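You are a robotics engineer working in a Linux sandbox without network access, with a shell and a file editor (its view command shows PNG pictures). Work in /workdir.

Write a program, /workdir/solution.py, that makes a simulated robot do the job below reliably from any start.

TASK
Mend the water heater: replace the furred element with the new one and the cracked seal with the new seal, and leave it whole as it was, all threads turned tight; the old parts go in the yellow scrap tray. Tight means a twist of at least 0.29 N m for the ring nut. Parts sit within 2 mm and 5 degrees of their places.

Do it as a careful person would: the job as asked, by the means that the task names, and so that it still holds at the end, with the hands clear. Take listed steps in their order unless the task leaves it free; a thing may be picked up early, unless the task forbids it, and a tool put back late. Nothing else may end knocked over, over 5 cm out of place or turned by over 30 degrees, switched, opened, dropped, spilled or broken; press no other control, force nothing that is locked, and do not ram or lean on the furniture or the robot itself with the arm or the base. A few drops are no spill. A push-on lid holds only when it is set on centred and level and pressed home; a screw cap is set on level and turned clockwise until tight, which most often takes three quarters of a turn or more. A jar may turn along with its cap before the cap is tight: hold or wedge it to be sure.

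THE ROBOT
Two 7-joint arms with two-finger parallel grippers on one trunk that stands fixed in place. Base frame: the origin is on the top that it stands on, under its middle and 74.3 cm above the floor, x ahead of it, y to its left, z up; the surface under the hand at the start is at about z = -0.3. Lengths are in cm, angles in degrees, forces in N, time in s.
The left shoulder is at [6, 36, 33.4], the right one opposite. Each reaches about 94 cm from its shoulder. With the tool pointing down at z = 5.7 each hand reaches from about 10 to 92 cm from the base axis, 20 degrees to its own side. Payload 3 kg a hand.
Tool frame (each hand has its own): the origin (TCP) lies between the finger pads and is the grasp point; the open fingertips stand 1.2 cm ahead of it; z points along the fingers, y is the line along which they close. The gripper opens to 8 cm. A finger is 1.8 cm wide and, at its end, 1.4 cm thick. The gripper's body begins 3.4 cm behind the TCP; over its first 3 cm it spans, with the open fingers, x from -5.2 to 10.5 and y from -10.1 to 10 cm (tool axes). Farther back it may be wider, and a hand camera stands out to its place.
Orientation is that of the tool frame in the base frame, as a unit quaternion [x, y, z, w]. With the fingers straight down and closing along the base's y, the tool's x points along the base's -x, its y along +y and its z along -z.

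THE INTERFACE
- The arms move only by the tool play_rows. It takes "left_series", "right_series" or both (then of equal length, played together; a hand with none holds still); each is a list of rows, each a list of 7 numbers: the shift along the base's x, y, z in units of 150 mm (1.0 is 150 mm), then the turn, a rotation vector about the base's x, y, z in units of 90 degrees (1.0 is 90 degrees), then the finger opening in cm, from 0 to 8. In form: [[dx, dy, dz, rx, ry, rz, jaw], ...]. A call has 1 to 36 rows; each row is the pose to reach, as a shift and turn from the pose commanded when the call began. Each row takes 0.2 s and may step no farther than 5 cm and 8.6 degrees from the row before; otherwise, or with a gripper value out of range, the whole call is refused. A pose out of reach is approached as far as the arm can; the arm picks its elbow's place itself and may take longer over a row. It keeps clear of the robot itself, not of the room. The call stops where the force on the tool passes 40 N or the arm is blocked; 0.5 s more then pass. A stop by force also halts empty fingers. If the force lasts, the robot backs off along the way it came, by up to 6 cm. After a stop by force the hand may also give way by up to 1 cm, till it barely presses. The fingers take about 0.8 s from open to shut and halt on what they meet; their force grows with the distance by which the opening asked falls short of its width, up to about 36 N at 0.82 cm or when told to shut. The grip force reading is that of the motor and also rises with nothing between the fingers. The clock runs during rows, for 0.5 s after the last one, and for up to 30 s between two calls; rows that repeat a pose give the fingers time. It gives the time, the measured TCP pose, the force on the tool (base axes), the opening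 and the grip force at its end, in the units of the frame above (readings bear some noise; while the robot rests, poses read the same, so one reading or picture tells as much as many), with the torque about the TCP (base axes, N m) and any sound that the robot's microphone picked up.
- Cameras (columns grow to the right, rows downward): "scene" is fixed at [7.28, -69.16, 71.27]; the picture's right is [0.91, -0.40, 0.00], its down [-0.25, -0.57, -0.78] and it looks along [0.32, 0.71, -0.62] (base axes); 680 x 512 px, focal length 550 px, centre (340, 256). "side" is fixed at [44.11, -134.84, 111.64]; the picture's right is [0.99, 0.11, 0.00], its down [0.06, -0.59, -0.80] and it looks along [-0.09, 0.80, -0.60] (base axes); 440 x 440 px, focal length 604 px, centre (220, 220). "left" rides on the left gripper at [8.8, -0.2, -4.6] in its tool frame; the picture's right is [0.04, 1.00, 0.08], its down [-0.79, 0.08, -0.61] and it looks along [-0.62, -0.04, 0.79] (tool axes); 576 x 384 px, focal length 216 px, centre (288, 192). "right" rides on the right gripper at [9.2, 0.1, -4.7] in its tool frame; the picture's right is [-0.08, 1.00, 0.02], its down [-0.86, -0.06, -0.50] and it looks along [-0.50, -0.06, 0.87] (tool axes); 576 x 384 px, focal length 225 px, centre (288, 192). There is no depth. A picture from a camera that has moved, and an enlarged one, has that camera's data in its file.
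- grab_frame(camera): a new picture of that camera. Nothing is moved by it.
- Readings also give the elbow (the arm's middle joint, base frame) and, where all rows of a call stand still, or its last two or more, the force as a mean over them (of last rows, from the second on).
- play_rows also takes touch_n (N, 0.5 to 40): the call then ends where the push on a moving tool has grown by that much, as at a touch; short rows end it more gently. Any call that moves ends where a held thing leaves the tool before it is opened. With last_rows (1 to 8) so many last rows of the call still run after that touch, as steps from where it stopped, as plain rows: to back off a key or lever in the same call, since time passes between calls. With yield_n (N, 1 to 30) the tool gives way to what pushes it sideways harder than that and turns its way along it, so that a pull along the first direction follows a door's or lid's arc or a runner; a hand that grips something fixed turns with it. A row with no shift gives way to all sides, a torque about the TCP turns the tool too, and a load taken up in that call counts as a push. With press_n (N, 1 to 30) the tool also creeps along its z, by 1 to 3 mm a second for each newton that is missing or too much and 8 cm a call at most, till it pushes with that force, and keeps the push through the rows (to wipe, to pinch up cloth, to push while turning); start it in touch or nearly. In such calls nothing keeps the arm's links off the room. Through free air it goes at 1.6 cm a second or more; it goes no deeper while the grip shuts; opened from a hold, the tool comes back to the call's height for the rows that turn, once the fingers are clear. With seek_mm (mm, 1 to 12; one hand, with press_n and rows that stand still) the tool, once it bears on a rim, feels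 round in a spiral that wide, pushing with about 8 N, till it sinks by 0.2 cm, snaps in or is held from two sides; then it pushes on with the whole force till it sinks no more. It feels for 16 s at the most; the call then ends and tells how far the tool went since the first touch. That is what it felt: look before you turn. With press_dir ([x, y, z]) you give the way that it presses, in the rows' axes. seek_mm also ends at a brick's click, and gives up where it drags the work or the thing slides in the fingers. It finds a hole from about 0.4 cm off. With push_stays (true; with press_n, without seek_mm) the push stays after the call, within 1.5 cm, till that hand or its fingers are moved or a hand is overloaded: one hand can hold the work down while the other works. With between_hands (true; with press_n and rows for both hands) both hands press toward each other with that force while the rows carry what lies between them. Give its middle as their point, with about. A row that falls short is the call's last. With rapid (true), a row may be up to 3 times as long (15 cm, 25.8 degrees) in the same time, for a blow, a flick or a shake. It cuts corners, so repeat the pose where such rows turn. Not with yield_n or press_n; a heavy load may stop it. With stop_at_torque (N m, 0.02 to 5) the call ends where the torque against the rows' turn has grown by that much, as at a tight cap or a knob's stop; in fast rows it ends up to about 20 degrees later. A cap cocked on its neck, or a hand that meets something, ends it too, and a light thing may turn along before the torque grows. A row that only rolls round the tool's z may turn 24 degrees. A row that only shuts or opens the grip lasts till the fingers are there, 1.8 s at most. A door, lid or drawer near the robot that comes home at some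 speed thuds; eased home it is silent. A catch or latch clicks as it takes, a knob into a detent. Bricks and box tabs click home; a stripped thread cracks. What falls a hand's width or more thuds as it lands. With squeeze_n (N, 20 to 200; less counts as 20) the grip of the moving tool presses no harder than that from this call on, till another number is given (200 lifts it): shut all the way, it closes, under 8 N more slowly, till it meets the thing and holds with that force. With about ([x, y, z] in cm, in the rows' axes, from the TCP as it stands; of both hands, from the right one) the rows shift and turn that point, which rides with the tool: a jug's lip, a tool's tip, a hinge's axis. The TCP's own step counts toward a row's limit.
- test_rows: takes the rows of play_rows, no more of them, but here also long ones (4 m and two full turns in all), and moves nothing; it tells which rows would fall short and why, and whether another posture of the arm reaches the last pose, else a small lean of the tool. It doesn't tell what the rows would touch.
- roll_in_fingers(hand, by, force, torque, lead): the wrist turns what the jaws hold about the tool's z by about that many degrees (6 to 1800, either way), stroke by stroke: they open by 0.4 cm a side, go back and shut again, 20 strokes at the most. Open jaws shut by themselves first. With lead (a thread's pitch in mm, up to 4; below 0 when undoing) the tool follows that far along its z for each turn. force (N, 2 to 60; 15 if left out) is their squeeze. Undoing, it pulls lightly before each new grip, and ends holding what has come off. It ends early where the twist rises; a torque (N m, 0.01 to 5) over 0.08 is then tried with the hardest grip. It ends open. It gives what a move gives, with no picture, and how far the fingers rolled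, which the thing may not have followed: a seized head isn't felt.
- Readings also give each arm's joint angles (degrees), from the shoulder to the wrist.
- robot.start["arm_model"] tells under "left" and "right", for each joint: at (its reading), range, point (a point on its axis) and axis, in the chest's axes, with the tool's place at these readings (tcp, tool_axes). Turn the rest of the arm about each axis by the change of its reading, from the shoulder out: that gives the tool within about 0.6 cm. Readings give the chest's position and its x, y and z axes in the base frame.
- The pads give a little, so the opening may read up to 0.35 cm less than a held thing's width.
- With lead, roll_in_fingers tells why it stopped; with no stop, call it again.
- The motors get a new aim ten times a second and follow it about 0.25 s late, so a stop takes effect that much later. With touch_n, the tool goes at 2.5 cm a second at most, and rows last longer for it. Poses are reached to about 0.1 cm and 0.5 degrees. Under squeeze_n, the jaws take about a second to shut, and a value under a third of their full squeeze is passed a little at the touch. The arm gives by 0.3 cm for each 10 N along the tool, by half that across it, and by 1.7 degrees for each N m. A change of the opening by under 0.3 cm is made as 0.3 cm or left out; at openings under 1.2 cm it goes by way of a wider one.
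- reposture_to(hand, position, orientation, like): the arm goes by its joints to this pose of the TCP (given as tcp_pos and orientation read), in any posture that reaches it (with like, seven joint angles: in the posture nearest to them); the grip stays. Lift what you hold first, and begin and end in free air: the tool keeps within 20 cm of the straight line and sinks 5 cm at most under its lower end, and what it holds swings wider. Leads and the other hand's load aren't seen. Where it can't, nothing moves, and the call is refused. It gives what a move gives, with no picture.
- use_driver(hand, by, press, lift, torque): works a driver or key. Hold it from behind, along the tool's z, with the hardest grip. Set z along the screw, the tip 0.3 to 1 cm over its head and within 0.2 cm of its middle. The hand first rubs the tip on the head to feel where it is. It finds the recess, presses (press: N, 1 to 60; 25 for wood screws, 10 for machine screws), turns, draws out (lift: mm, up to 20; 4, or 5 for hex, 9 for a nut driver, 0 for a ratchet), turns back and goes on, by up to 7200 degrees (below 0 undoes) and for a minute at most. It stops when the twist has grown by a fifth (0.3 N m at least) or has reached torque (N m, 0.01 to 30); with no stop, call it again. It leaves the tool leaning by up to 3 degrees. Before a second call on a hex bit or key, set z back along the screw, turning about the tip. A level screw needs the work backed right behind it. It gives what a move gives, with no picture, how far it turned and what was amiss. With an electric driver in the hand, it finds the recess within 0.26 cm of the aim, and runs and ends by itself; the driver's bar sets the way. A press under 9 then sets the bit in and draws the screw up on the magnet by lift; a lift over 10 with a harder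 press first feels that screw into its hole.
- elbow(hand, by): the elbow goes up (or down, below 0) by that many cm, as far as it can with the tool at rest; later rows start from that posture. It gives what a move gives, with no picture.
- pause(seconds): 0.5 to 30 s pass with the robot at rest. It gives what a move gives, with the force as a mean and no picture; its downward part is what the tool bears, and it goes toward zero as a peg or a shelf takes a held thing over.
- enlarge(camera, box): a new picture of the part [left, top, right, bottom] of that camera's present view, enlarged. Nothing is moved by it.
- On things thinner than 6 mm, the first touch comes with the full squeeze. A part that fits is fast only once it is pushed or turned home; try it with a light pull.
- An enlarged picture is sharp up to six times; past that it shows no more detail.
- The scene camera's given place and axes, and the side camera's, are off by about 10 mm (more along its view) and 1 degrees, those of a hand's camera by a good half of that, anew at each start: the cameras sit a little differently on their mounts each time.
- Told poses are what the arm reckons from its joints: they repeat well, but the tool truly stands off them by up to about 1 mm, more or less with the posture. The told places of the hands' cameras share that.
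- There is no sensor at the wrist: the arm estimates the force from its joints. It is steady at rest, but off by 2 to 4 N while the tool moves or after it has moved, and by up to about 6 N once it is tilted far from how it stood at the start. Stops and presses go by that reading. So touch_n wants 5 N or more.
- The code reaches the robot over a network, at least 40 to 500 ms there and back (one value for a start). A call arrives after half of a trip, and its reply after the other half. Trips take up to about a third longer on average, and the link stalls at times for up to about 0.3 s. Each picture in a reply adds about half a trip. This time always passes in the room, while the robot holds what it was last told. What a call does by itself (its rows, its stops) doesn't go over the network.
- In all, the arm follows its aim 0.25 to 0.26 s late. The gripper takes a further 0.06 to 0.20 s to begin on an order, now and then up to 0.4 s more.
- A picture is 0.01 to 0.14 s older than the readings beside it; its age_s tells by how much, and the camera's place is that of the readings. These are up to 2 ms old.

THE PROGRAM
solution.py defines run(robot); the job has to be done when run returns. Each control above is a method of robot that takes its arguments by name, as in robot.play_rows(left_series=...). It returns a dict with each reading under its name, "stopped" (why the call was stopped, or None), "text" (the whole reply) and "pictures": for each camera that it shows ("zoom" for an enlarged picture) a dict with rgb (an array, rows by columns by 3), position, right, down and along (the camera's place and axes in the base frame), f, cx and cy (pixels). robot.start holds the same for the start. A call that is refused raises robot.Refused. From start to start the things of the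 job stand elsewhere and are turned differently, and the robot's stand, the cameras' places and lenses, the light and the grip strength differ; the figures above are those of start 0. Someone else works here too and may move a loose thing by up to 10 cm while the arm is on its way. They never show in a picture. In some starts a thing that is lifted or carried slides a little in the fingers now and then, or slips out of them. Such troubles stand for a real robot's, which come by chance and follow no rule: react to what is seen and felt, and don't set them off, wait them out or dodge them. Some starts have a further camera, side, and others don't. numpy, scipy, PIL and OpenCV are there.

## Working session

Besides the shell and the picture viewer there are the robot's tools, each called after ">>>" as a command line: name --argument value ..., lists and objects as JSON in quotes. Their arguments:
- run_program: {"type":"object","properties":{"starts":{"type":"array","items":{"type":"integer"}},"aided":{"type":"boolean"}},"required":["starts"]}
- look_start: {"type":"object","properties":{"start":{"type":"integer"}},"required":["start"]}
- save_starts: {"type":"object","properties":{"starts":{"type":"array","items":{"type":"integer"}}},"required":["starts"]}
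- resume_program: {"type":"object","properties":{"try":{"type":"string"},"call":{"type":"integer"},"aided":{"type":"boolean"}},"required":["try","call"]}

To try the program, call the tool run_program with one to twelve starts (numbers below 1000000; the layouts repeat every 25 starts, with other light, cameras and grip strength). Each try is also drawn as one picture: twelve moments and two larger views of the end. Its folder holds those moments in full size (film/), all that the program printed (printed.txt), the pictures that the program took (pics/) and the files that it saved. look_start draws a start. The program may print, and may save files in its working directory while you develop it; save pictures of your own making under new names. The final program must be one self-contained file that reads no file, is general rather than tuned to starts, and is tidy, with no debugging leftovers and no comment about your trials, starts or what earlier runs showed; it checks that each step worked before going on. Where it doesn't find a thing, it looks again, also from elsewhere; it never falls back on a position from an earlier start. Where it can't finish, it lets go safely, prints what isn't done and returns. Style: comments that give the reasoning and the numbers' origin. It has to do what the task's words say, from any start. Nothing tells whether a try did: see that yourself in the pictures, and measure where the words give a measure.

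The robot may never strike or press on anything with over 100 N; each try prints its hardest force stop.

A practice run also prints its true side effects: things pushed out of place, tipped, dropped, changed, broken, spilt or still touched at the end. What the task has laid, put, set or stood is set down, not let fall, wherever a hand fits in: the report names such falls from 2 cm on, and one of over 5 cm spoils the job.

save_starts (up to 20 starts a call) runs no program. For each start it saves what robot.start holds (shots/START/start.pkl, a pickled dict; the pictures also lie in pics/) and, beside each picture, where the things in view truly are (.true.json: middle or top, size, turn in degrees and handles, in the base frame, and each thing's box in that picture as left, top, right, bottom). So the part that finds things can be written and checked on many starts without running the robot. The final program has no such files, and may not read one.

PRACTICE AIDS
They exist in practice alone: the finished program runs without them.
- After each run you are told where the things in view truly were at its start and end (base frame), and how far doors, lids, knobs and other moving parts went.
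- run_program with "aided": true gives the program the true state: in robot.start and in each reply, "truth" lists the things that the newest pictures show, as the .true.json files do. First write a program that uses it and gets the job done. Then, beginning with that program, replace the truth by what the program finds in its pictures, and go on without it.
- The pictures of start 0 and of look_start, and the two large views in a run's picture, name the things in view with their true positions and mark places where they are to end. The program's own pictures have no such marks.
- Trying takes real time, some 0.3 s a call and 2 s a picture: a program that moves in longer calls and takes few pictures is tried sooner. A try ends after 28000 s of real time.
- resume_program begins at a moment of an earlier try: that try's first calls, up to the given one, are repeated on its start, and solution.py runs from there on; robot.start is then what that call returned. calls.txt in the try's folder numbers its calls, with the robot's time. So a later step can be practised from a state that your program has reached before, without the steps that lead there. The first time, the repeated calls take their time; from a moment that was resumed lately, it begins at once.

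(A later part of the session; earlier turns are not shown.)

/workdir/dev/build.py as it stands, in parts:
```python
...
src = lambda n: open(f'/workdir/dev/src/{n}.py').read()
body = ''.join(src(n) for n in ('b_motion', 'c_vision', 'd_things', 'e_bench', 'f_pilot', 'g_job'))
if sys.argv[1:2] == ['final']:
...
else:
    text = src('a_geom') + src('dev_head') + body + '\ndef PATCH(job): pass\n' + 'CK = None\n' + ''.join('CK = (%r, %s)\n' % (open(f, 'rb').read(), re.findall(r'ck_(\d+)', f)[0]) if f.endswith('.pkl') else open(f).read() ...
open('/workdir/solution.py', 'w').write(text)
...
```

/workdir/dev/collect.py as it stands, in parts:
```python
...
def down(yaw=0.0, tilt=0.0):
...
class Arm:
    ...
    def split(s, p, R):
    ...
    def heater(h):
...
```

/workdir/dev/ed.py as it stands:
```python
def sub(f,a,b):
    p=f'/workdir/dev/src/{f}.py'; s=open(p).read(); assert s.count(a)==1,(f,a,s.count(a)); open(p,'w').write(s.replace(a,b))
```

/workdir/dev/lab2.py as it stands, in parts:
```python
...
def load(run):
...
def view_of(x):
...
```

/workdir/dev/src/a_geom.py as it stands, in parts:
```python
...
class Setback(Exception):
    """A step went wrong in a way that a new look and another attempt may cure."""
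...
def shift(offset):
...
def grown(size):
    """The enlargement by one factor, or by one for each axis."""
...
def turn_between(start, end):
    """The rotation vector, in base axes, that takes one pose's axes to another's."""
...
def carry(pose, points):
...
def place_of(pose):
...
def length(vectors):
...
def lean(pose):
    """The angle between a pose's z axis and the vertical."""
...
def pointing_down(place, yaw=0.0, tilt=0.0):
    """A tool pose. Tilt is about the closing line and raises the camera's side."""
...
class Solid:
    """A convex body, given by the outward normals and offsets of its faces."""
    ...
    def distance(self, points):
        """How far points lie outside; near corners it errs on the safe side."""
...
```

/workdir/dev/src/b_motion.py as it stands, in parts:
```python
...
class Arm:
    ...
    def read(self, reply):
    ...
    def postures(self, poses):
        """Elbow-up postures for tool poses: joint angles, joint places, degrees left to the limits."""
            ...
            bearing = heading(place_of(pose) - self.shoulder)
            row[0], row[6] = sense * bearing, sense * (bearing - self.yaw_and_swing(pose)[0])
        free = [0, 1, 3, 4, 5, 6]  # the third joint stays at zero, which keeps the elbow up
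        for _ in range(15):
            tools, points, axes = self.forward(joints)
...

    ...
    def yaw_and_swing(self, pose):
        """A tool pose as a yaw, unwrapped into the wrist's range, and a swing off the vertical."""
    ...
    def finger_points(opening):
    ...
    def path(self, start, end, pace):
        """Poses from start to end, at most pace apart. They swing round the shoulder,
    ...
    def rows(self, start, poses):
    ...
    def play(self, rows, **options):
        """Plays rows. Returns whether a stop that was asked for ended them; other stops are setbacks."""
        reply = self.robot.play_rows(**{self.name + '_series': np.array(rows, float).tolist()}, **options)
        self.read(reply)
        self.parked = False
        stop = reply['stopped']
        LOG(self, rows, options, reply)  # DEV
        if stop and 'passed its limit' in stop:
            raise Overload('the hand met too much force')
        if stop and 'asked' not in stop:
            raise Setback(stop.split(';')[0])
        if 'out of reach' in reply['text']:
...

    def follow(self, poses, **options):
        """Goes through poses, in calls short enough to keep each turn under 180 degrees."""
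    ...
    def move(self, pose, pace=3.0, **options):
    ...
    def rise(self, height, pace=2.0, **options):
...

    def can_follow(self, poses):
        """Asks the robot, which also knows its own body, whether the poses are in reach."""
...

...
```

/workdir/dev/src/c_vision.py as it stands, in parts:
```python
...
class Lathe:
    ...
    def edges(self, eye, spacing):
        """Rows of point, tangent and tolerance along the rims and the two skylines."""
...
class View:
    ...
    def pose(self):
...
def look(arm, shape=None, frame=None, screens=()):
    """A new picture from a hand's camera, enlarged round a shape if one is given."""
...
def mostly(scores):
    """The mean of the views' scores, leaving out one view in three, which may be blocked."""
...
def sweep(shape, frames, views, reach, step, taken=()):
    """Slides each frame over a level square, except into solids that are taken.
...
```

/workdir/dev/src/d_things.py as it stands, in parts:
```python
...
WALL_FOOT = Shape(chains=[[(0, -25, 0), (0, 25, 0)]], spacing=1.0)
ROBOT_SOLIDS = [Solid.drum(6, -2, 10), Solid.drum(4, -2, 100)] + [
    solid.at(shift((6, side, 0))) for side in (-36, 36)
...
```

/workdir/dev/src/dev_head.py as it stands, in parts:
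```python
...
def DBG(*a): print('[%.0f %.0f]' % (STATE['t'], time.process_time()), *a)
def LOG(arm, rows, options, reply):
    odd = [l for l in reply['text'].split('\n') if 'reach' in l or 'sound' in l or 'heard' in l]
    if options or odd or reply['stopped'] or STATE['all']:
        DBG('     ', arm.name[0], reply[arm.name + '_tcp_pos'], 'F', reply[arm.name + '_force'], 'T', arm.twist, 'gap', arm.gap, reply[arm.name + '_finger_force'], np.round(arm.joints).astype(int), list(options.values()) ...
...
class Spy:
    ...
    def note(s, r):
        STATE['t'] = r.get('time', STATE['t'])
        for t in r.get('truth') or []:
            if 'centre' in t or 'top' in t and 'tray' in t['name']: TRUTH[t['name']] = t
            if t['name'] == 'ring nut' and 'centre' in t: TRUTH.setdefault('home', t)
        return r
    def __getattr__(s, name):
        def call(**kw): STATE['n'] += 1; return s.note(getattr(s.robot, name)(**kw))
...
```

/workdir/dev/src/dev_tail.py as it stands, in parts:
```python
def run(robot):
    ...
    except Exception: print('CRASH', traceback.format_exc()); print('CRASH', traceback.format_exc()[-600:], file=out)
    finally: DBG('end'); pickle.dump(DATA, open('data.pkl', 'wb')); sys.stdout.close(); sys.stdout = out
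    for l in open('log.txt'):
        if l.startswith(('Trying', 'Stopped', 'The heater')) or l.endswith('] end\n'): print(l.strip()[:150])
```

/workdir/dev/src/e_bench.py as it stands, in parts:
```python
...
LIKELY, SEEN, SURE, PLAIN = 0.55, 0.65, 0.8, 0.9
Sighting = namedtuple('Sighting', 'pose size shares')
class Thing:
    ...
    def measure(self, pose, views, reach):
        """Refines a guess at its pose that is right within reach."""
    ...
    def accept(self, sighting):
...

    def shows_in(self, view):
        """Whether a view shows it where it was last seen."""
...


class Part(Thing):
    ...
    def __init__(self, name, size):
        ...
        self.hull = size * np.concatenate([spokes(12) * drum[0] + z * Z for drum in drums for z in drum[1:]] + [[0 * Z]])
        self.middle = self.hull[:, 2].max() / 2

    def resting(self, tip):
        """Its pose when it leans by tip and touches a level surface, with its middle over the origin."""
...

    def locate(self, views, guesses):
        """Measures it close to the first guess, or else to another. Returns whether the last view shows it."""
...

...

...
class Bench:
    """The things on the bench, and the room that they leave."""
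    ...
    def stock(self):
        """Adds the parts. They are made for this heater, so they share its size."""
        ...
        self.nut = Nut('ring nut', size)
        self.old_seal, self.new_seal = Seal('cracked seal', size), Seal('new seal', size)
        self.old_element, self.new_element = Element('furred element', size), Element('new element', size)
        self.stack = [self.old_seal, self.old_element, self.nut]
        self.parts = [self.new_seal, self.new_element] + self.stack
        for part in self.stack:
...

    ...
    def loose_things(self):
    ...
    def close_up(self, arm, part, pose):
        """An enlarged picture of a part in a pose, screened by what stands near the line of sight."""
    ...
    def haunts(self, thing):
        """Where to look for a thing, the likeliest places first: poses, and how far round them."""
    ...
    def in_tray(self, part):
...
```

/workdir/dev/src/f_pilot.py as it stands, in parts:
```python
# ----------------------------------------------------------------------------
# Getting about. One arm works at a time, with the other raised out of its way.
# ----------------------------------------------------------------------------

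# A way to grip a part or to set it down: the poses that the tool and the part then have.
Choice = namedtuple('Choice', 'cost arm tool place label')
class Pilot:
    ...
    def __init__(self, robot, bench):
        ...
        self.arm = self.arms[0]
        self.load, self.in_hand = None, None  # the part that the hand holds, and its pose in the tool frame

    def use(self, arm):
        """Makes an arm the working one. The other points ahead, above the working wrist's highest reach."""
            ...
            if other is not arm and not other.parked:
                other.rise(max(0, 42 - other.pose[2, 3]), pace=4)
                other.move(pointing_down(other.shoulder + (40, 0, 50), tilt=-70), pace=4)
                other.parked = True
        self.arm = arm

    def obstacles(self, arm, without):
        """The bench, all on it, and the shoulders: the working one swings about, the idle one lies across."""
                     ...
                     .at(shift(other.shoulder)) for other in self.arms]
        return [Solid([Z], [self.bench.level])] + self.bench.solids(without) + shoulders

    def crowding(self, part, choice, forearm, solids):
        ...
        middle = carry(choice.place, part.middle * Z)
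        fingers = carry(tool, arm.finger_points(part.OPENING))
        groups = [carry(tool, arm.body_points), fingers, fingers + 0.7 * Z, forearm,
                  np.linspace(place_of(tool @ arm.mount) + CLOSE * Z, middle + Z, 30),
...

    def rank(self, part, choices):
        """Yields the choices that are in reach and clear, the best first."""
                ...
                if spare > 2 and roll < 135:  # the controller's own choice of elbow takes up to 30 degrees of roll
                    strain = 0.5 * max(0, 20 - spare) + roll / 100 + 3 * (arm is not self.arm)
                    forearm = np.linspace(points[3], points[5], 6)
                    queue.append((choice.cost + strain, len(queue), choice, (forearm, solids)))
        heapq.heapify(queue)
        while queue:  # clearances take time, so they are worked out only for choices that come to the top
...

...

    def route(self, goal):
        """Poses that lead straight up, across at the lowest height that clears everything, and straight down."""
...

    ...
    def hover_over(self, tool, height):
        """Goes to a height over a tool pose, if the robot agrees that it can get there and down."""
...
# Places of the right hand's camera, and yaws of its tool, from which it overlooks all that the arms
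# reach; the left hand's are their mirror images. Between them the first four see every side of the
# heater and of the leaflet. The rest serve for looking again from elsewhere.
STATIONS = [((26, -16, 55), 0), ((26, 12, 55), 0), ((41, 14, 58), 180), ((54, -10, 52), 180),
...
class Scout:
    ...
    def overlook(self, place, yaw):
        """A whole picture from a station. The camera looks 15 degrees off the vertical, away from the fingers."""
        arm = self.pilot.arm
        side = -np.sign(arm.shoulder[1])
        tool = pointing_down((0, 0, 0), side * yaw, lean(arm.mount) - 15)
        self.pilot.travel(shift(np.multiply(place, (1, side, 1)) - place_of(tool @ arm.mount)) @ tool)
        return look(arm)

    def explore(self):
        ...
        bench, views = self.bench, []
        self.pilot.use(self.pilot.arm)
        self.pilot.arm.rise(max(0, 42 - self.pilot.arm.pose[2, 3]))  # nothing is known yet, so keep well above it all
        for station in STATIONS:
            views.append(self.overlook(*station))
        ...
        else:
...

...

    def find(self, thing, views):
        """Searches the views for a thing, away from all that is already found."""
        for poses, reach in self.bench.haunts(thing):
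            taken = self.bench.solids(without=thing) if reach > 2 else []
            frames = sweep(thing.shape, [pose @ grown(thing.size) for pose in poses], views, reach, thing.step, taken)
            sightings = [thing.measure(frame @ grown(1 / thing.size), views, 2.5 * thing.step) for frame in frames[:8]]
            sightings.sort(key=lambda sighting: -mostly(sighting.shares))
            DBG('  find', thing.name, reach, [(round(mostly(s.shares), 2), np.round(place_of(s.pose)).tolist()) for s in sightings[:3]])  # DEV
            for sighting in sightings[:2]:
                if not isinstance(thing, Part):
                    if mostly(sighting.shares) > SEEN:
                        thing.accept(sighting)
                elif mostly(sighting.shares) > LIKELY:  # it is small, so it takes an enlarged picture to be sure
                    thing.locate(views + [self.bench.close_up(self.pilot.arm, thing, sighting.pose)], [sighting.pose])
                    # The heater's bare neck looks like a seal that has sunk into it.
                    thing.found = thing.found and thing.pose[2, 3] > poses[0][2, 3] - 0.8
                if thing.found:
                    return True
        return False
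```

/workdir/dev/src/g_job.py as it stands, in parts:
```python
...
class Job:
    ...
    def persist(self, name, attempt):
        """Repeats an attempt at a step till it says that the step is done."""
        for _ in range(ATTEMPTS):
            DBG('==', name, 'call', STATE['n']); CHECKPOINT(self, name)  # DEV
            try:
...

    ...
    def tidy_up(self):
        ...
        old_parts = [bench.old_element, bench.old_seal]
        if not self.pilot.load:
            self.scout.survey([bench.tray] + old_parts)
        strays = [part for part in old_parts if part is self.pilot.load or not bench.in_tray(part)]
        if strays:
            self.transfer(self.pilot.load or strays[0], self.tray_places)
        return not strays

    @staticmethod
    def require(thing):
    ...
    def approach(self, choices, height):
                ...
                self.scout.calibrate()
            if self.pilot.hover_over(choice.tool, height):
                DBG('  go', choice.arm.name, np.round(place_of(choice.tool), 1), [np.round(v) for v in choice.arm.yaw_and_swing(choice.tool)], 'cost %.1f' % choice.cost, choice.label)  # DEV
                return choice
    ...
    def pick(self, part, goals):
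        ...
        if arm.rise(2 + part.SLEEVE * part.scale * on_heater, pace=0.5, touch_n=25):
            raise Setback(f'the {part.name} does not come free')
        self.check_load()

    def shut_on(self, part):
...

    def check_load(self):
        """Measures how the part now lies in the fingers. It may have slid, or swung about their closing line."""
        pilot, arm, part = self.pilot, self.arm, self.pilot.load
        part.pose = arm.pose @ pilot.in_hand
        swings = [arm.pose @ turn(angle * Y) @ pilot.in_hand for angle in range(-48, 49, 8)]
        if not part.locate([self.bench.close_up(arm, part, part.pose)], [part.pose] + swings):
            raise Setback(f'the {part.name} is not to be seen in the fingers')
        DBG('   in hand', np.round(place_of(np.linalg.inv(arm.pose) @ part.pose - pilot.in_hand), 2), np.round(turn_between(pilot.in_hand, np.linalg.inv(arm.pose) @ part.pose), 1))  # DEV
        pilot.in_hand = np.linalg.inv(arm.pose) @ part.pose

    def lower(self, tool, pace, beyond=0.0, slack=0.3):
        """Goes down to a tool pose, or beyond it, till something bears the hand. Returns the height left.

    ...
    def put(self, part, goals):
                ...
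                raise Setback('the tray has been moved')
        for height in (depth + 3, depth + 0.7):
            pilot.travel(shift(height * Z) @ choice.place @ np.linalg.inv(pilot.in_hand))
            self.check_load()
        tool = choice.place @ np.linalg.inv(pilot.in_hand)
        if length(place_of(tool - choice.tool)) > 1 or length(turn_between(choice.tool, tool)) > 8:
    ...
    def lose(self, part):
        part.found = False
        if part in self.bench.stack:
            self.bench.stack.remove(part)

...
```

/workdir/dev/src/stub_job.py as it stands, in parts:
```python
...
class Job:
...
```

```bash
cd /workdir
python3 - <<'EOF'
import sys; sys.path.insert(0,'dev')
from ed import sub
# --- motion
sub('b_motion','''            row[0], row[6] = sense * bearing, sense * (bearing - self.yaw_and_swing(pose)[0])
        free = [0, 1, 3, 4, 5, 6]  # the third joint stays at zero, which keeps the elbow up
''','''            row[[0, 2, 6]] = sense * np.array([bearing / 2, bearing / 2, bearing - self.yaw_and_swing(pose)[0]])
        free = [0, 1, 3, 4, 5, 6]  # the third joint takes half the swing, which keeps a folded elbow from sticking out
''')
sub('b_motion','''        reply = self.robot.play_rows(**{self.name + '_series': np.array(rows, float).tolist()}, **options)
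        self.read(reply)
        self.parked = False
        stop = reply['stopped']
        LOG(self, rows, options, reply)  # DEV
        if stop''','''        reply = self.robot.play_rows(**{self.name + '_series': np.array(rows, float).tolist()}, **options)
        self.read(reply); LOG(self, rows, options, reply)  # DEV
        return self.outcome(reply)

    def outcome(self, reply):
        """Returns whether a stop that was asked for ended a move; other stops are setbacks."""
        self.read(reply)
        stop = reply['stopped']
        if stop''')
sub('b_motion','''        """Plays rows. Returns whether a stop that was asked for ended them; other stops are setbacks."""
''','')
sub('b_motion','''    def can_follow(self, poses):''','''    def straighten(self):
        """Rows let the elbow wander a little further with every loop. This takes it back, in free air."""
        joints = self.postures([self.pose])[0][0]
        if np.abs(joints - self.joints).max() > 12:
            DBG('   straighten', self.name, np.round(self.joints), np.round(joints))  # DEV
            with contextlib.suppress(self.robot.Refused):
                self.outcome(self.robot.reposture_to(
                    hand=self.name, position=place_of(self.pose).tolist(), like=joints.tolist(),
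                    orientation=Rotation.from_matrix(self.pose[:3, :3]).as_quat().tolist()))

    def can_follow(self, poses):''')
sub('dev_head',"odd = [l for l in reply['text'].split('\\n') if 'reach' in l or 'sound' in l or 'heard' in l]","odd = [l for l in reply['text'].split('\\n') if 'reach' in l or 'sound' in l or 'heard' in l or 'leant' in l]")
sub('dev_head',"        STATE['t'] = r.get('time', STATE['t'])\n","        STATE['t'] = r.get('time', STATE['t'])\n        if 'left_elbow' in r and STATE['n']: STATE['ey'] = max(STATE.get('ey', (0, 0)), (r['left_elbow'][1], STATE['t']))\n        for l in r.get('text', '').split('\\n'):\n            if 'hardest press' in l: STATE['press'] = l[-6:]\n")
sub('dev_tail',"DBG('end');","DBG('end', 'elbow', STATE.get('ey'), 'press', STATE.get('press'));")
sub('dev_tail',"l.endswith('] end\\n')","'] end ' in l")
sub('d_things','''ROBOT_SOLIDS = ''','''SIDE_WALL = Solid([-Y], [-50])  # the bench fills a corner, so a wall may rise just beside the left arm's foot
ROBOT_SOLIDS = ''')
# --- pilot
sub('f_pilot','''# Getting about. One arm works at a time, with the other raised out of its way.''','''# Getting about. One arm works at a time, with the other raised out of its way.
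# That is the right arm wherever it can reach, since the wall cramps the left.''')
sub('f_pilot','''                other.rise(max(0, 42 - other.pose[2, 3]), pace=4)
                other.move(pointing_down(other.shoulder + (40, 0, 50), tilt=-70), pace=4)
                other.parked = True
        self.arm = arm
''','''                other.rise(max(0, SKY - other.pose[2, 3]), pace=4)
                other.move(self.ready_pose(other), pace=4)
                other.straighten()
                other.move(pointing_down(other.shoulder + (40, 0, 50), tilt=-70), pace=4)
                other.parked = True
        if arm.parked:
            arm.parked = False
            arm.move(self.ready_pose(arm), pace=4)
        self.arm = arm

    @staticmethod
    def ready_pose(arm):
        """Straight ahead of the shoulder, so that the elbow stays in line as it folds back to park."""
        return pointing_down((arm.shoulder[0] + 44, 0.9 * arm.shoulder[1], SKY))
''')
sub('f_pilot','''# A way to grip a part''','''SKY = 38.0        # a hand at this height clears the leaflet, the tallest thing on the bench
HUB = (35.0, 0.0)  # midway between the arms, the mast and the leaflet, a hand has room to turn round

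# A way to grip a part''')
sub('f_pilot','''its pose in the tool frame
''','''its pose in the tool frame
        self.tried = []                       # the tool poses from which the present step has been attempted
''')
sub('f_pilot',"[Solid([Z], [self.bench.level])] + self.bench","[Solid([Z], [self.bench.level]), SIDE_WALL] + self.bench")
sub('f_pilot','''        fingers = carry(tool, arm.finger_points(part.OPENING))
        groups = [carry(tool, arm.body_points), fingers,''','''        hand, fingers = carry(tool, arm.body_points), carry(tool, arm.finger_points(part.OPENING))
        groups = [np.r_[hand, hand[::2] + HOVER * Z], fingers,''')
sub('f_pilot','''                    strain = 0.5 * max(0, 20 - spare) + roll / 100 + 3 * (arm is not self.arm)
                    forearm = np.linspace(points[3], points[5], 6)
                    queue.append((choice.cost + strain, len(queue), choice, (forearm, solids)))
''','''                    strain = 0.5 * max(0, 20 - spare) + roll / 100 + 12 * (arm.name == 'left')
                    cost = choice.cost + strain + self.staleness(choice.tool)
                    queue.append((cost, len(queue), choice, (np.linspace(points[3], points[5], 6), solids)))
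''')
sub('f_pilot','''    def rank(self, part, choices):''','''    def staleness(self, tool):
        """What has gone wrong from one pose is better tried with the hand turned, and better still elsewhere."""
        near = [pose for pose in self.tried if length(place_of(pose - tool)) < 6]
        return sum(3 + 3 * (length(turn_between(pose, tool)) < 25) for pose in near)

    def rank(self, part, choices):''')
i=open('dev/src/f_pilot.py').read()
a=i.index('    def route(self, goal):'); b=i.index('\n\n# ----',a)
i=i[:a]+'''    def routes(self, goal):
        """Yields ways to a pose, the roomiest first. They lead straight up, across, and straight down."""
        arm, cramped = self.arm, []
        if length((goal - arm.pose)[:2, 3]) < 2 and length(turn_between(arm.pose, goal)) < 10:
            yield arm.path(arm.pose, goal, 2.5)
        solids = self.obstacles(arm, self.load)
        points = np.r_[arm.body_points, arm.finger_points(arm.jaw)]
        if self.load:
            points = np.r_[points, carry(self.in_hand, self.load.hull)]
        hang = max(pose[2, 3] - carry(pose, points)[:, 2].min() for pose in (arm.pose, goal))
        # From the height of a standing element, which someone may have moved into the way, to over the leaflet.
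        for by_hub, height in itertools.product((False, True), self.bench.level + hang + np.arange(14.5, 36, 3.5)):
            first, last = (shift(max(0, height - pose[2, 3]) * Z) @ pose for pose in (arm.pose, goal))
            hub = np.r_[HUB, max(first[2, 3], last[2, 3])]
            stops = [first, *(shift(hub - place_of(pose)) @ pose for pose in (first, last) if by_hub), last]
            across = [pose for leg in zip(stops, stops[1:]) for pose in arm.path(*leg, 2.5 if self.load else 4)]
            swept = np.array([carry(pose, points) for pose in across[::2]])
            room = np.min([solid.distance(swept).min(axis=1) for solid in solids], axis=0)
            route = arm.path(arm.pose, first, 2.5) + across + arm.path(last, goal, 2.5)
            if room.min() > 2:
                yield route
            else:
                cramped.append(((np.maximum(0, 2 - room) ** 3).sum(), route))
        for cost, route in sorted(cramped, key=lambda entry: entry[0]): DBG('   cramped', round(cost, 1)); break  # DEV
        yield from (route for _, route in sorted(cramped, key=lambda entry: entry[0]))

    def travel(self, tool, height=0.0):
        """Goes to a height over a tool pose. Returns False if the robot says that it cannot get there and down."""
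        above = shift(height * Z) @ tool
        for route in itertools.islice(self.routes(above), 3):
            if self.arm.can_follow(route + self.arm.path(above, tool, 3)):
                self.arm.follow(route)
                return True
        return False
'''+i[b:]
a=i.index('    def find(self, thing, views):')
i=i[:a]+'''    def find(self, thing, views):
        """Searches the views for a thing, away from all that is already found."""
        bench, suspects = self.bench, []
        for poses, reach in bench.haunts(thing):
            taken = bench.solids(without=thing) if reach > 2 else []
            frames = sweep(thing.shape, [pose @ grown(thing.size) for pose in poses], views, reach, thing.step, taken)
            for frame in frames[:8]:
                sighting = thing.measure(frame @ grown(1 / thing.size), views, 2.5 * thing.step)
                if taken or sighting.pose[2, 3] > poses[0][2, 3] - 1:  # the bare neck looks like a seal sunk into it
                    suspects.append((mostly(sighting.shares) - thing.doubt(sighting.pose, taken), sighting))
            suspects.sort(key=lambda suspect: -suspect[0])
            DBG('  find', thing.name, reach, [(round(c, 2), np.round(place_of(s.pose)).tolist()) for c, s in suspects[:3]])  # DEV
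            if suspects and suspects[0][0] > (SEEN + SURE) / 2:
                break
        for score, sighting in suspects[:3]:
            if not isinstance(thing, Part):
                if score > SEEN:
                    thing.accept(sighting)
            elif score > LIKELY:  # it is small, so it takes an enlarged picture to be sure
                thing.locate(views + [bench.close_up(self.pilot.arm, thing, sighting.pose)], [sighting.pose])
            if thing.found:
                break
        return thing.found
'''
open('dev/src/f_pilot.py','w').write(i)
sub('f_pilot','''        arm = self.pilot.arm
        side = -np.sign(arm.shoulder[1])
        tool = pointing_down((0, 0, 0), side * yaw, lean(arm.mount) - 15)
        self.pilot.travel(shift(np.multiply(place, (1, side, 1)) - place_of(tool @ arm.mount)) @ tool)
        return look(arm)
''','''        arm = self.pilot.arms[0]
        tool = pointing_down((0, 0, 0), yaw, lean(arm.mount) - 15)
        self.pilot.use(arm)
        if self.pilot.travel(shift(place - place_of(tool @ arm.mount)) @ tool):
            arm.straighten()
        return look(arm)
''')
sub('f_pilot','''looks 15 degrees off the vertical, away from the fingers."""''','''looks 15 degrees off the vertical."""''')
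sub('f_pilot','''reach; the left hand's are their mirror images. Between them the first four see every side of the
# heater and of the leaflet. The rest''','''reach. Between them the first four see every side of the heater and of the leaflet.
# The rest''')
sub('f_pilot','''        self.pilot.use(self.pilot.arm)
        self.pilot.arm.rise(max(0, 42 - self.pilot.arm.pose[2, 3]))  # nothing is known yet, so keep well above it all
''','''        self.pilot.arm.rise(max(0, SKY - self.pilot.arm.pose[2, 3]))  # nothing is known yet, so keep above it all
''')
# --- bench
sub('e_bench','''    def shows_in(self, view):''','''    def doubt(self, pose, solids):
        """What is taken off the share of a sighting in a pose."""
        return 0.0

    def shows_in(self, view):''')
sub('e_bench','''        self.middle = self.hull[:, 2].max() / 2
''','''        self.middle = self.hull[:, 2].max() / 2
        self.missed_at = []  # the places where a close look has not shown it
''')
sub('e_bench','''    def locate(self, views, guesses):''','''    def doubt(self, pose, solids):
        """A sighting that reaches deep into something else has probably borrowed that thing's edges."""
        depth = -min((solid.distance(carry(pose, self.hull)).min() for solid in solids), default=0)
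        return 0.15 * max(0, depth - 0.5) + 0.1 * sum(length(place - place_of(pose)) < 2 for place in self.missed_at)

    def locate(self, views, guesses):''')
sub('e_bench',"self.parts = [self.new_seal, self.new_element] + self.stack","self.parts = [self.new_element, self.new_seal] + self.stack[::-1]  # the order in which they are looked for")
# --- job
sub('g_job','''        for _ in range(ATTEMPTS):
            DBG(''','''        self.pilot.tried.clear()
        for _ in range(ATTEMPTS):
            DBG(''')
sub('g_job','''        if not self.pilot.load:
            self.scout.survey(self.bench.loose_things())
            self.require(part)
            self.pick(part, goals)
''','''        if not self.pilot.load:
            self.scout.survey(self.bench.loose_things())
            self.require(part)
            if places == self.tray_places and self.bench.in_tray(part):
                return True
            self.pick(part, goals)
        self.measure_load()
''')
sub('g_job','''            if self.pilot.hover_over(choice.tool, height):
''','''            if self.pilot.travel(choice.tool, height):
                self.pilot.tried.append(choice.tool)
''')
sub('g_job','''            raise Setback(f'the {part.name} does not come free')
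        self.check_load()
''','''            raise Setback(f'the {part.name} does not come free')
''')
sub('g_job','''    def check_load(self):
        """Measures how the part now lies in the fingers. It may have slid, or swung about their closing line."""
        pilot, arm, part = self.pilot, self.arm, self.pilot.load
''','''    def measure_load(self):
        """Measures how the part now lies in the fingers: it may have slid, or swung about
        their closing line. Returns whether the picture was clear enough for that."""
        pilot, arm, part = self.pilot, self.arm, self.pilot.load
        if arm.gap < part.WIDTH / 2:
            raise Setback(f'the {part.name} has left the fingers')
''')
sub('g_job','''        if not part.locate([self.bench.close_up(arm, part, part.pose)], [part.pose] + swings):
            raise Setback(f'the {part.name} is not to be seen in the fingers')
''','''        seen = part.locate([self.bench.close_up(arm, part, part.pose)], [part.pose] + swings)
''')
sub('g_job','''        pilot.in_hand = np.linalg.inv(arm.pose) @ part.pose

''','''        pilot.in_hand = np.linalg.inv(arm.pose) @ part.pose
        return seen

''')
sub('g_job','''        for height in (depth + 3, depth + 0.7):
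            pilot.travel(shift(height * Z) @ choice.place @ np.linalg.inv(pilot.in_hand))
            self.check_load()
''','''        for height in (depth + 3, depth + 0.7) if depth else (3,):  # only the heater needs it to the millimetre
            arm.move(shift(height * Z) @ choice.place @ np.linalg.inv(pilot.in_hand), pace=2)
            if not self.measure_load() and depth:
                raise Setback(f'the {part.name} cannot be made out in the fingers')
''')
sub('g_job','''        part.found = False
        if part in''','''        part.found = False
        part.missed_at.append(place_of(part.pose))
        if part in''')
EOF
grep -n "hover_over\|check_load\|\.route(" dev/src/[a-g]_*.py; python3 dev/build.py
cat > /tmp/findtest.py <<'EOF'
import sys,time,glob; sys.path.insert(0,'dev')
from lab2 import *
for run in sys.argv[1:]:
    D=load(run); ck=pickle.load(open(sorted(glob.glob(f'runs/{run}/ck_*.pkl'),key=lambda f:int(f.split('_')[-1][:-4]))[0],'rb'))
    b=Bench(); b.heater.pose,b.heater.size=np.eye(4),np.full(3,ck['scale']); b.stock(); by={t.name:t for t in [b.heater,b.leaflet,b.wall,b.tray,b.stand]+b.parts}
    for k,v in ck['things'].items(): by[k].pose,by[k].size,by[k].found=v
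    b.level=ck['level']; E=D[11]['E']; views=[view_of(dict(D[i],E=E)) for i in (1,2,3,11)]
    class P: arm=None
    s=Scout(P,b); b.close_up=lambda *a: views[-1]
    for p in (b.new_element,b.new_seal): p.pose=None; p.found=False
    print(run,[D[11]['T'][n]['centre'] for n in ('new element','new seal')])
    for p in (b.new_element,b.new_seal):
        p.locate=lambda v,g,p=p: p.accept(Sighting(g[0],p.size,[1])); s.find(p,views)
EOF
python3 /tmp/findtest.py 058_start144 058_start134 058_start143 058_start146 058_start128 058_start126
```

```text
1619 lines
058_start144 [[43.6, -19.6, 1.7], [16.0, -20.5, -0.1]]
[0 2]   find new element 12 [(0.61, [18.0, -20.0, 0.0]), (0.59, [19.0, 13.0, -0.0]), (0.58, [38.0, -18.0, -1.0])]
[0 20]   find new element 12 [(0.87, [38.0, -17.0, 1.0]), (0.79, [39.0, -16.0, 1.0]), (0.63, [29.0, 25.0, 1.0])]
[0 21]   find new seal 12 [(0.81, [16.0, -21.0, -1.0]), (0.58, [25.0, -3.0, -0.0]), (0.54, [37.0, 14.0, 0.0])]
058_start134 [[48.5, -21.2, 2.0], [54.7, -8.6, 0.2]]
[0 23]   find new element 12 [(0.63, [24.0, 11.0, -1.0]), (0.49, [37.0, 1.0, -0.0]), (0.45, [61.0, 59.0, -0.0])]
[0 41]   find new element 12 [(0.91, [42.0, -19.0, 1.0]), (0.75, [42.0, -20.0, 1.0]), (0.71, [51.0, -22.0, 1.0])]
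[0 42]   find new seal 12 [(0.81, [55.0, -8.0, -1.0]), (0.62, [23.0, 11.0, -0.0]), (0.56, [53.0, -24.0, -0.0])]
058_start143 [[47.5, 2.7, 5.5], [17.6, -18.4, -0.1]]
[0 44]   find new element 12 [(0.87, [48.0, 3.0, -0.0]), (0.53, [24.0, 21.0, -1.0]), (0.53, [7.0, 4.0, -1.0])]
[0 45]   find new seal 12 [(0.86, [18.0, -18.0, -0.0]), (0.55, [7.0, 3.0, -1.0]), (0.55, [34.0, 0.0, -0.0])]
058_start146 [[30.6, 12.1, 6.9], [16.7, 4.2, 0.4]]
[0 47]   find new element 12 [(0.83, [30.0, 12.0, 1.0]), (0.54, [19.0, 6.0, -0.0]), (0.52, [73.0, 40.0, 0.0])]
[0 48]   find new seal 12 [(0.9, [17.0, 4.0, -0.0]), (0.64, [32.0, 13.0, -1.0]), (0.53, [69.0, 54.0, -0.0])]
058_start128 [[24.8, -36.5, 5.0], [21.0, -6.0, -0.3]]
[0 50]   find new element 12 [(0.92, [25.0, -37.0, -1.0]), (0.49, [65.0, 45.0, -0.0]), (0.48, [39.0, -5.0, -1.0])]
[0 51]   find new seal 12 [(0.86, [21.0, -6.0, -1.0]), (0.77, [27.0, -34.0, -1.0]), (0.56, [32.0, 13.0, 0.0])]
058_start126 [[20.0, -21.5, 6.2], [13.5, -6.8, 0.4]]
[0 53]   find new element 12 [(0.89, [20.0, -22.0, -0.0]), (0.42, [15.0, -8.0, -0.0]), (0.41, [38.0, -15.0, 0.0])]
[0 54]   find new seal 12 [(0.83, [14.0, -7.0, -0.0]), (0.56, [33.0, 37.0, 1.0]), (0.52, [33.0, -0.0, 0.0])]
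```

>>> run_program --starts '[126,128,131,134,138,143,144,146]' --aided true

```text
start 126: the program ran to its end; ended at 601 s after 364 calls; force stops 0; side effects: none; picture: runs/061_start126/film.png
truly, at the start (base frame, cm): new seal middle [13.5, -6.8, 0.4], turned 48.0 degrees; new element middle [20.0, -21.5, 6.2], turned 8.0 degrees; ring nut middle [36.1, 6.6, 12.5], turned -93.0 degrees; furred element middle [36.1, 6.6, 10.9], turned -93.0 degrees; yellow scrap tray top [27.0, 28.3, 0.3], turned -78.0 degrees; leaflet middle [57.2, 28.9, 13.2], turned -96.0 degrees; yellow scrap tray middle [27.0, 28.3, 1.5], turned -78.0 degrees; element stand middle [39.5, -20.6, 4.7], turned -76.0 degrees
truly, at the end (base frame, cm): new seal middle [36.2, 6.6, 12.5], turned -178.0 degrees; new element middle [36.2, 6.6, 10.9], turned 85.0 degrees; ring nut middle [36.1, 6.6, 12.4], turned -84.0 degrees; furred element middle [31.6, 31.1, 6.7], turned -58.0 degrees; cracked seal middle [23.9, 31.7, 0.8], turned -59.0 degrees; yellow scrap tray top [27.0, 28.3, 0.3], turned -78.0 degrees
The heater is mended, and the old parts are in the tray.
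[601 48] end elbow (38.22, 360.4) press None

start 128: the program ran to its end; ended at 600 s after 302 calls; force stops 0; side effects: none; picture: runs/061_start128/film.png
truly, at the start (base frame, cm): new seal middle [21.0, -6.0, -0.3], turned 63.0 degrees; new element middle [24.8, -36.5, 5.0], turned -159.0 degrees; ring nut middle [32.3, -11.0, 10.6], turned -94.0 degrees; furred element middle [32.3, -11.0, 9.2], turned -94.0 degrees; yellow scrap tray top [22.6, 15.8, -0.4], turned -69.0 degrees; leaflet middle [59.4, 20.7, 12.6], turned -91.0 degrees; element stand middle [35.0, -27.1, 3.5], turned -41.0 degrees
truly, at the end (base frame, cm): new seal middle [32.4, -11.0, 10.9], turned 17.0 degrees; new element middle [27.8, -31.2, 1.3], turned 148.0 degrees; ring nut middle [50.4, -14.0, 0.8], turned -132.0 degrees; furred element middle [27.3, 19.4, 5.4], turned -9.0 degrees; cracked seal middle [21.0, 13.0, 0.1], turned 9.0 degrees; yellow scrap tray top [22.7, 15.8, -0.4], turned -69.0 degrees; yellow scrap tray middle [22.7, 15.8, 0.7], turned -69.0 degrees; element stand middle [37.1, -24.7, 3.5], turned -78.0 degrees
Trying again to fit the new seal: the new seal is not where it was.
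Trying again to fit the new element: stopped in row 4 (left hand): the held thing left the tool.
Stopped: no hand can get at the new element. Not done: fit the new element; screw the ring nut on tight; see that the old parts are still in the tray.
[600 148] end elbow (39.58, 38.0) press None

start 131: the program ran to its end; ended at 607 s after 335 calls; force stops 0; side effects: none; picture: runs/061_start131/film.png
truly, at the start (base frame, cm): new seal middle [21.3, -8.4, -0.2], turned 33.0 degrees; new element middle [19.6, -19.1, 5.3], turned -44.0 degrees; ring nut middle [35.1, -3.1, 11.0], turned -84.0 degrees; furred element middle [35.1, -3.1, 9.6], turned -84.0 degrees; yellow scrap tray top [17.5, 16.4, -0.2], turned -75.0 degrees; leaflet middle [56.7, 19.1, 12.6], turned -91.0 degrees; element stand middle [49.2, -13.2, 3.8], turned -128.0 degrees
truly, at the end (base frame, cm): new seal middle [35.1, -3.1, 11.1], turned 79.0 degrees; new element middle [35.1, -3.1, 9.6], turned -84.0 degrees; ring nut middle [35.1, -3.1, 11.0], turned -94.0 degrees; furred element middle [14.3, 11.4, 5.7], turned -36.0 degrees; cracked seal middle [22.2, 17.4, 0.3], turned 24.0 degrees; yellow scrap tray top [17.5, 16.4, -0.2], turned -75.0 degrees
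The heater is mended, and the old parts are in the tray.
[607 44] end elbow (36.8, 607.3) press None

start 134: the program ran to its end; ended at 339 s after 194 calls; force stops 0; side effects: none; picture: runs/061_start134/film.png
truly, at the start (base frame, cm): new seal middle [54.7, -8.6, 0.2], turned 173.0 degrees; new element middle [48.5, -21.2, 2.0], turned -121.0 degrees; ring nut middle [31.3, -7.5, 12.2], turned -84.0 degrees; furred element middle [31.3, -7.5, 10.7], turned -84.0 degrees; yellow scrap tray top [15.7, 17.4, 0.1], turned -86.0 degrees; leaflet middle [49.8, 29.8, 12.9], turned -93.0 degrees; element stand middle [31.3, -25.8, 4.4], turned -83.0 degrees
truly, at the end (base frame, cm): new seal middle [54.7, -8.6, 0.2], turned 173.0 degrees; new element middle [48.5, -21.2, 2.0], turned -121.0 degrees; ring nut middle [16.6, -1.6, 1.4], turned -57.0 degrees; furred element middle [20.7, 20.4, 6.4], turned -145.0 degrees; cracked seal middle [16.2, 13.0, 0.6], turned 14.0 degrees; yellow scrap tray top [15.7, 17.4, 0.1], turned -86.0 degrees
Trying again to take the ring nut off: stopped in row 10 (right hand): the held thing left the tool.
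Stopped: no hand can get at the new seal. Not done: fit the new seal; fit the new element; screw the ring nut on tight; see that the old parts are sti
[339 65] end elbow (37.29, 339.3) press None

start 138: the program ran to its end; ended at 640 s after 348 calls; force stops 0; side effects: none; picture: runs/061_start138/film.png
truly, at the start (base frame, cm): new seal middle [19.1, -13.6, 0.2], turned 47.0 degrees; new element middle [17.9, -28.8, 5.9], turned -162.0 degrees; ring nut middle [33.4, -4.8, 12.0], turned -85.0 degrees; furred element middle [33.4, -4.8, 10.4], turned -85.0 degrees; yellow scrap tray top [21.8, 18.1, 0.1], turned -94.0 degrees; leaflet middle [52.2, 19.8, 14.0], turned -81.0 degrees; element stand middle [39.1, -21.0, 4.4], turned -3.0 degrees
truly, at the end (base frame, cm): new seal middle [33.4, -4.7, 12.0], turned 111.0 degrees; new element middle [33.4, -4.7, 10.4], turned -85.0 degrees; ring nut middle [33.4, -4.8, 11.9], turned 105.0 degrees; furred element middle [16.7, 14.4, 6.3], turned -33.0 degrees; cracked seal middle [26.8, 17.7, 0.6], turned 45.0 degrees; yellow scrap tray top [21.8, 18.1, 0.1], turned -94.0 degrees
Trying again to fit the new seal: the new seal lies otherwise than the grip was chosen for.
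The heater is mended, and the old parts are in the tray.
[640 49] end elbow (37.99, 409.6) press None

start 143: the program ran to its end; ended at 780 s after 401 calls; force stops 0; side effects: none; picture: runs/061_start143/film.png
truly, at the start (base frame, cm): new seal middle [17.6, -18.4, -0.1], turned 79.0 degrees; new element middle [47.5, 2.7, 5.5], turned -148.0 degrees; ring nut middle [36.1, 7.1, 11.5], turned -83.0 degrees; furred element middle [36.1, 7.1, 10.0], turned -83.0 degrees; yellow scrap tray top [30.0, 28.2, -0.2], turned -91.0 degrees; leaflet middle [60.4, 35.0, 13.3], turned -84.0 degrees; element stand middle [45.2, -8.5, 4.0], turned -126.0 degrees; yellow scrap tray middle [30.0, 28.2, 1.0], turned -91.0 degrees
truly, at the end (base frame, cm): new element middle [36.1, 7.1, 10.0], turned -84.0 degrees; ring nut middle [36.1, 7.1, 11.5], turned -108.0 degrees; furred element middle [35.5, 30.5, 5.9], turned -70.0 degrees; cracked seal middle [27.3, 28.3, 0.3], turned -32.0 degrees; yellow scrap tray top [30.0, 28.2, -0.2], turned -91.0 degrees
Trying again to fit the new seal: the new seal lies otherwise than the grip was chosen for.
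The heater is mended, and the old parts are in the tray.
[780 47] end elbow (38.09, 362.9) press None

start 144: the program ran to its end; ended at 734 s after 424 calls; force stops 0; side effects: none; picture: runs/061_start144/film.png
truly, at the start (base frame, cm): new seal middle [16.0, -20.5, -0.1], turned 161.0 degrees; new element middle [43.6, -19.6, 1.7], turned -142.0 degrees; ring nut middle [26.8, -9.5, 11.9], turned -95.0 degrees; furred element middle [26.8, -9.5, 10.4], turned -95.0 degrees; yellow scrap tray top [24.6, 19.4, -0.2], turned -111.0 degrees; leaflet middle [50.9, 24.4, 12.9], turned -94.0 degrees; element stand middle [27.1, -30.6, 4.2], turned -18.0 degrees
truly, at the end (base frame, cm): new seal middle [26.9, -9.6, 12.0], turned 140.0 degrees; new element middle [26.9, -9.6, 10.4], turned 84.0 degrees; ring nut middle [26.8, -9.5, 11.9], turned -4.0 degrees; furred element middle [31.2, 21.3, 6.1], turned -10.0 degrees; cracked seal middle [21.6, 18.4, 0.3], turned 51.0 degrees; yellow scrap tray top [24.6, 19.4, -0.2], turned -111.0 degrees
Trying again to fit the new seal: the new seal caught on something on the way down.
The heater is mended, and the old parts are in the tray.
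[734 74] end elbow (42.6, 387.4) press None

start 146: the program ran to its end; ended at 505 s after 257 calls; force stops 0; side effects: none; picture: runs/061_start146/film.png
truly, at the start (base frame, cm): new seal middle [16.7, 4.2, 0.4], turned 32.0 degrees; new element middle [30.6, 12.1, 6.9], turned 15.0 degrees; ring nut middle [32.6, 4.9, 12.2], turned -94.0 degrees; furred element middle [32.6, 4.9, 10.6], turned -94.0 degrees; yellow scrap tray top [23.9, 27.5, 0.3], turned -102.0 degrees; leaflet middle [57.5, 22.8, 13.6], turned -99.0 degrees; element stand middle [41.2, -14.7, 4.6], turned -117.0 degrees
truly, at the end (base frame, cm): new seal middle [32.7, 5.0, 12.2], turned -34.0 degrees; new element middle [32.6, 4.9, 10.7], turned -93.0 degrees; ring nut middle [50.5, -3.2, 1.6], turned 151.0 degrees; furred element middle [30.0, 30.5, 6.5], turned -61.0 degrees; cracked seal middle [21.5, 27.9, 0.8], turned -46.0 degrees; yellow scrap tray top [23.9, 27.5, 0.3], turned -102.0 degrees
Trying again to screw the ring nut on tight: the ring nut is not where it was.
Stopped: no hand can get at the ring nut. Not done: screw the ring nut on tight; see that the old parts are still in the tray.
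[504 53] end elbow (34.82, 1.1) press None
```

```bash
cd /workdir && v(){ grep -v "^\[[0-9 ]*\]       [rl] " runs/061_start$1/log.txt | cut -c1-200; }; echo 134; v 134 | grep -A9 "== fit the new seal" | head -10;  v 134 | grep "saw.*\(wall\|leaflet\)"; echo 146; v 146 | grep -A22 "== screw" | head -24; echo 128; v 128 | grep -A200 "== fit the new element" | grep -v heater | awk '!s[substr($0,10,40)]++' | head -40
```

```text
134
[316 49] == fit the new seal call 189
[321 49]    straighten right [ -6. -34.  27. 123.  20. 106.  17.] [  6. -32.  19. 123.  16. 104.  22.]
[322 49]   survey 1 []
Stopped: no hand can get at the new seal. Not done: fit the new seal; fit the new element; screw the ring nut on tight; see that the old parts are still in the tray.
[339 65] end elbow (37.29, 339.3) press None
[24 8]   saw#3 leaflet  [39.96 30.24 -0.37] lean 0.0 yaw -3.0 s 0.981 [1.   1.   1.   0.94] ERR [ -0.24  -0.05 -13.27] tilt 0 dyaw 0.0
[24 8]   saw#3 wall  [ 74.42 -41.06  -0.37] lean 0.0 yaw 5.9 s 1.000 [0.87 0.94 0.   0.96] 
146
[431 35] == screw the ring nut on tight call 218
[436 35]   survey 1 ['furred element', 'cracked seal']
[440 35]    straighten right [15.  8. 43. 90. 13. 96. 58.] [26.  7. 30. 90. 15. 96. 56.]
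[441 35]   survey 2 ['cracked seal']
[450 35]    straighten right [  23.   -5.   42.  101.  -17.   74. -112.] [  35.   -4.   30.  101.  -18.   74. -111.]
[451 35]   survey 3 []
[460 37]   go right [ 56.6 -10.    3.2] [85.0, array([-0.,  0., -0.])] cost 0.1 (0, 0)
[463 37]   saw#54 ring nut  [ 56.62 -10.09  -0.2 ] lean 0.6 yaw -140.0 s 1.045 [0.97] ERR [-0.08  0.03 -0.16] tilt 0 dyaw -21.0
[465 37]   not located ring nut [0.96688742 0.07432432] [ 56.61911762 -10.08575134  -0.19776449]
Trying again to screw the ring nut on tight: the ring nut is not where it was.
[474 37] == screw the ring nut on tight call 241
[479 38]   survey 1 ['ring nut', 'furred element', 'cracked seal']
[483 38]   survey 2 ['ring nut']
[483 38]    test right [34.2 13.9 50.4] (row 24: the arm would meet the robot's body; short by 0.0 cm and 81.0 degrees; another posture of the arm reaches the last pose)
[483 38]    test right [34.2 13.9 50.4] (row 24: the arm would meet the robot's body; short by 0.0 cm and 81.0 degrees; another posture of the arm reaches the last pose)
[483 38]    test right [34.2 13.9 50.4] (row 24: the arm would meet the robot's body; short by 0.0 cm and 81.0 degrees; another posture of the arm reaches the last pose)
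[483 38]   survey 3 ['ring nut']
[483 38]    test right [ 47.2 -10.1  44.4] (row 24: the arm would meet the robot's body; short by 0.2 cm and 47.0 degrees; another posture of the arm reaches the last pose)
[483 38]    test right [ 47.2 -10.1  44.4] (row 24: the arm would meet the robot's body; short by 0.2 cm and 47.0 degrees; another posture of the arm reaches the last pose)
[483 38]    test right [ 47.2 -10.1  44.4] (row 24: the arm would meet the robot's body; short by 0.2 cm and 47.0 degrees; another posture of the arm reaches the last pose)
[483 38]   survey 4 ['ring nut']
[483 38]   find ring nut 1.5 [(0.71, [33.0, 5.0, 11.0]), (0.62, [32.0, 5.0, 15.0]), (0.6, [33.0, 5.0, 13.0])]
[483 38]   find ring nut 15 [(0.94, [51.0, -3.0, -0.0]), (0.71, [33.0, 5.0, 11.0]), (0.62, [32.0, 5.0, 15.0])]
[483 39]   saw#60 ring nut  [50.64 -3.41 -0.15] lean 3.6 yaw 0.0 s 1.045 [0.97 0.92 0.91 0.92 0.89] ERR [ 0.04 -0.17 -0.12] tilt 0 dyaw -61.0
128
[381 50] == fit the new element call 204
[385 50]   survey 1 []
[441 53]   go left [ 24.8 -36.5   9.4] [-135.0, array([-1., -0., -0.])] cost 12.2 (0, 0)
[444 53]   saw#55 new element  [ 24.83 -36.61  -0.86] lean 0.3 yaw 0.0 s 0.968 [0.95] ERR [ 0.   -0.11 -0.36] tilt 0 dyaw 69.0
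[446 53]   saw#56 new element  [ 24.82 -36.6   -0.86] lean 0.2 yaw 0.0 s 0.968 [0.91 0.98] ERR [-0.01 -0.1  -0.36] tilt 0 dyaw 69.0
[446 53]   saw#56 new element pins [ 24.82 -36.6   -0.86] lean 0.2 yaw -69.4 s 0.968 [1. 1.] ERR [-0.01 -0.1  -0.36] tilt 0 dyaw -0.4
[449 53]    lower False 0.04
[453 53]   saw#57 new element  [ 24.82 -36.69   1.15] lean 0.2 yaw -69.4 s 0.968 [0.97] ERR [ 0.01 -0.07 -0.25] tilt 0 dyaw -0.4
[453 53]    in hand [ 0.02  0.01 -0.04] [-0.1 -0.2 -0. ]
Trying again to fit the new element: stopped in row 4 (left hand): the held thing left the tool.
[461 53] == fit the new element call 251
[470 53]    straighten left [-18. -22.  20. 133.   8.  68.  -2.] [  2. -20.   2. 133.   1.  67.   4.]
[481 53]   survey 1 ['element stand', 'new element']
[485 53]   survey 2 ['element stand', 'new element']
[485 53]    test right [34.3 13.8 51.1] (row 24: the arm would meet the robot's body; short by 0.0 cm and 81.0 degrees; another posture of the arm reaches the last pose)
[485 53]   survey 3 ['element stand', 'new element']
[485 53]    test right [ 47.3 -10.2  45.1] (row 24: joint 2, 7 at its end (1 is at the shoulder); short by 0.1 cm and 41.0 degrees; another posture of the arm reaches the last pose)
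[485 53]   survey 4 ['element stand', 'new element']
[485 54]   find element stand 15 [(0.91, [37.0, -25.0, -1.0])]
[485 54]   saw#61 element stand  [ 37.06 -24.9   -0.73] lean 0.0 yaw 0.0 s 0.966 [0.98 0.87 0.87 0.87] ERR [-0.04 -0.2  -4.23] tilt 0 dyaw -12.0
[485 54]   find new element 1.5 [(0.75, [31.0, -9.0, 5.0]), (0.71, [32.0, -11.0, 11.0]), (0.67, [31.0, -9.0, 7.0])]
[485 57]   not located new element [0.53416149 0.72115385 0.73076923 0.73076923 0.6       ] [31.04379416 -9.08734557  3.83409348]
[485 59]   not located new element [0.48780488 0.66826923 0.67788462 0.67788462 0.46634615] [ 32.35232883 -10.38121511  11.6474878 ]
[485 61]   not located new element [0.50276243 0.72037915 0.7014218  0.70616114 0.55555556] [30.88732623 -8.54155388  5.34762367]
[501 61]   survey 5 ['new element']
[501 63]   not located new element [0.67142857 0.71428571 0.7047619  0.62254902 0.38513514] [ 31.10439777 -10.33937106   3.93516698]
[501 66]   not located new element [0.62745098 0.6372549  0.61764706 0.24401914 0.15254237] [32.37033486 -9.02049699  7.41823665]
[501 68]   not located new element [0.62679426 0.63636364 0.63157895 0.38709677 0.27011494] [ 32.77482523 -11.57742618  10.71229705]
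[513 68]   survey 6 ['new element']
[513 68]   find new element 1.5 [(0.65, [33.0, -11.0, 3.0]), (0.63, [32.0, -12.0, 9.0]), (0.63, [32.0, -11.0, 11.0])]
[513 68]   find new element 15 [(0.65, [33.0, -11.0, 3.0]), (0.63, [32.0, -12.0, 9.0]), (0.63, [32.0, -11.0, 11.0])]
[513 70]   find new element 15 [(0.88, [25.0, -36.0, 1.0]), (0.71, [34.0, -24.0, 1.0]), (0.67, [31.0, -26.0, 1.0])]
[513 72]   not located new element [0.91549296 0.90610329 0.82474227 0.         0.        ] [ 24.68338477 -35.96824041   0.60829635]
[513 74]   not located new element [0.80319149 0.82446809 0.73856209 0.         0.        ] [ 34.25102554 -23.70749802   0.65273537]
[513 77]   not located new element [0.63297872 0.67021277 0.74172185 0.         0.        ] [ 30.72300893 -26.33367363   0.78474848]
[527 77]   survey 7 ['new element']
[527 78]   find new element 1.5 [(0.57, [33.0, -11.0, 3.0]), (0.55, [33.0, -11.0, 10.0]), (0.5, [33.0, -10.0, 6.0])]
[527 78]   find new element 15 [(0.57, [33.0, -11.0, 3.0]), (0.55, [33.0, -11.0, 10.0]), (0.5, [33.0, -10.0, 6.0])]
[527 79]   find new element 15 [(0.59, [38.0, -29.0, 1.0]), (0.59, [25.0, -36.0, 1.0]), (0.57, [33.0, -11.0, 3.0])]
[527 81]   find new element 15 [(0.63, [38.0, -29.0, 1.0]), (0.59, [38.0, -29.0, 1.0]), (0.59, [25.0, -36.0, 1.0])]
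```

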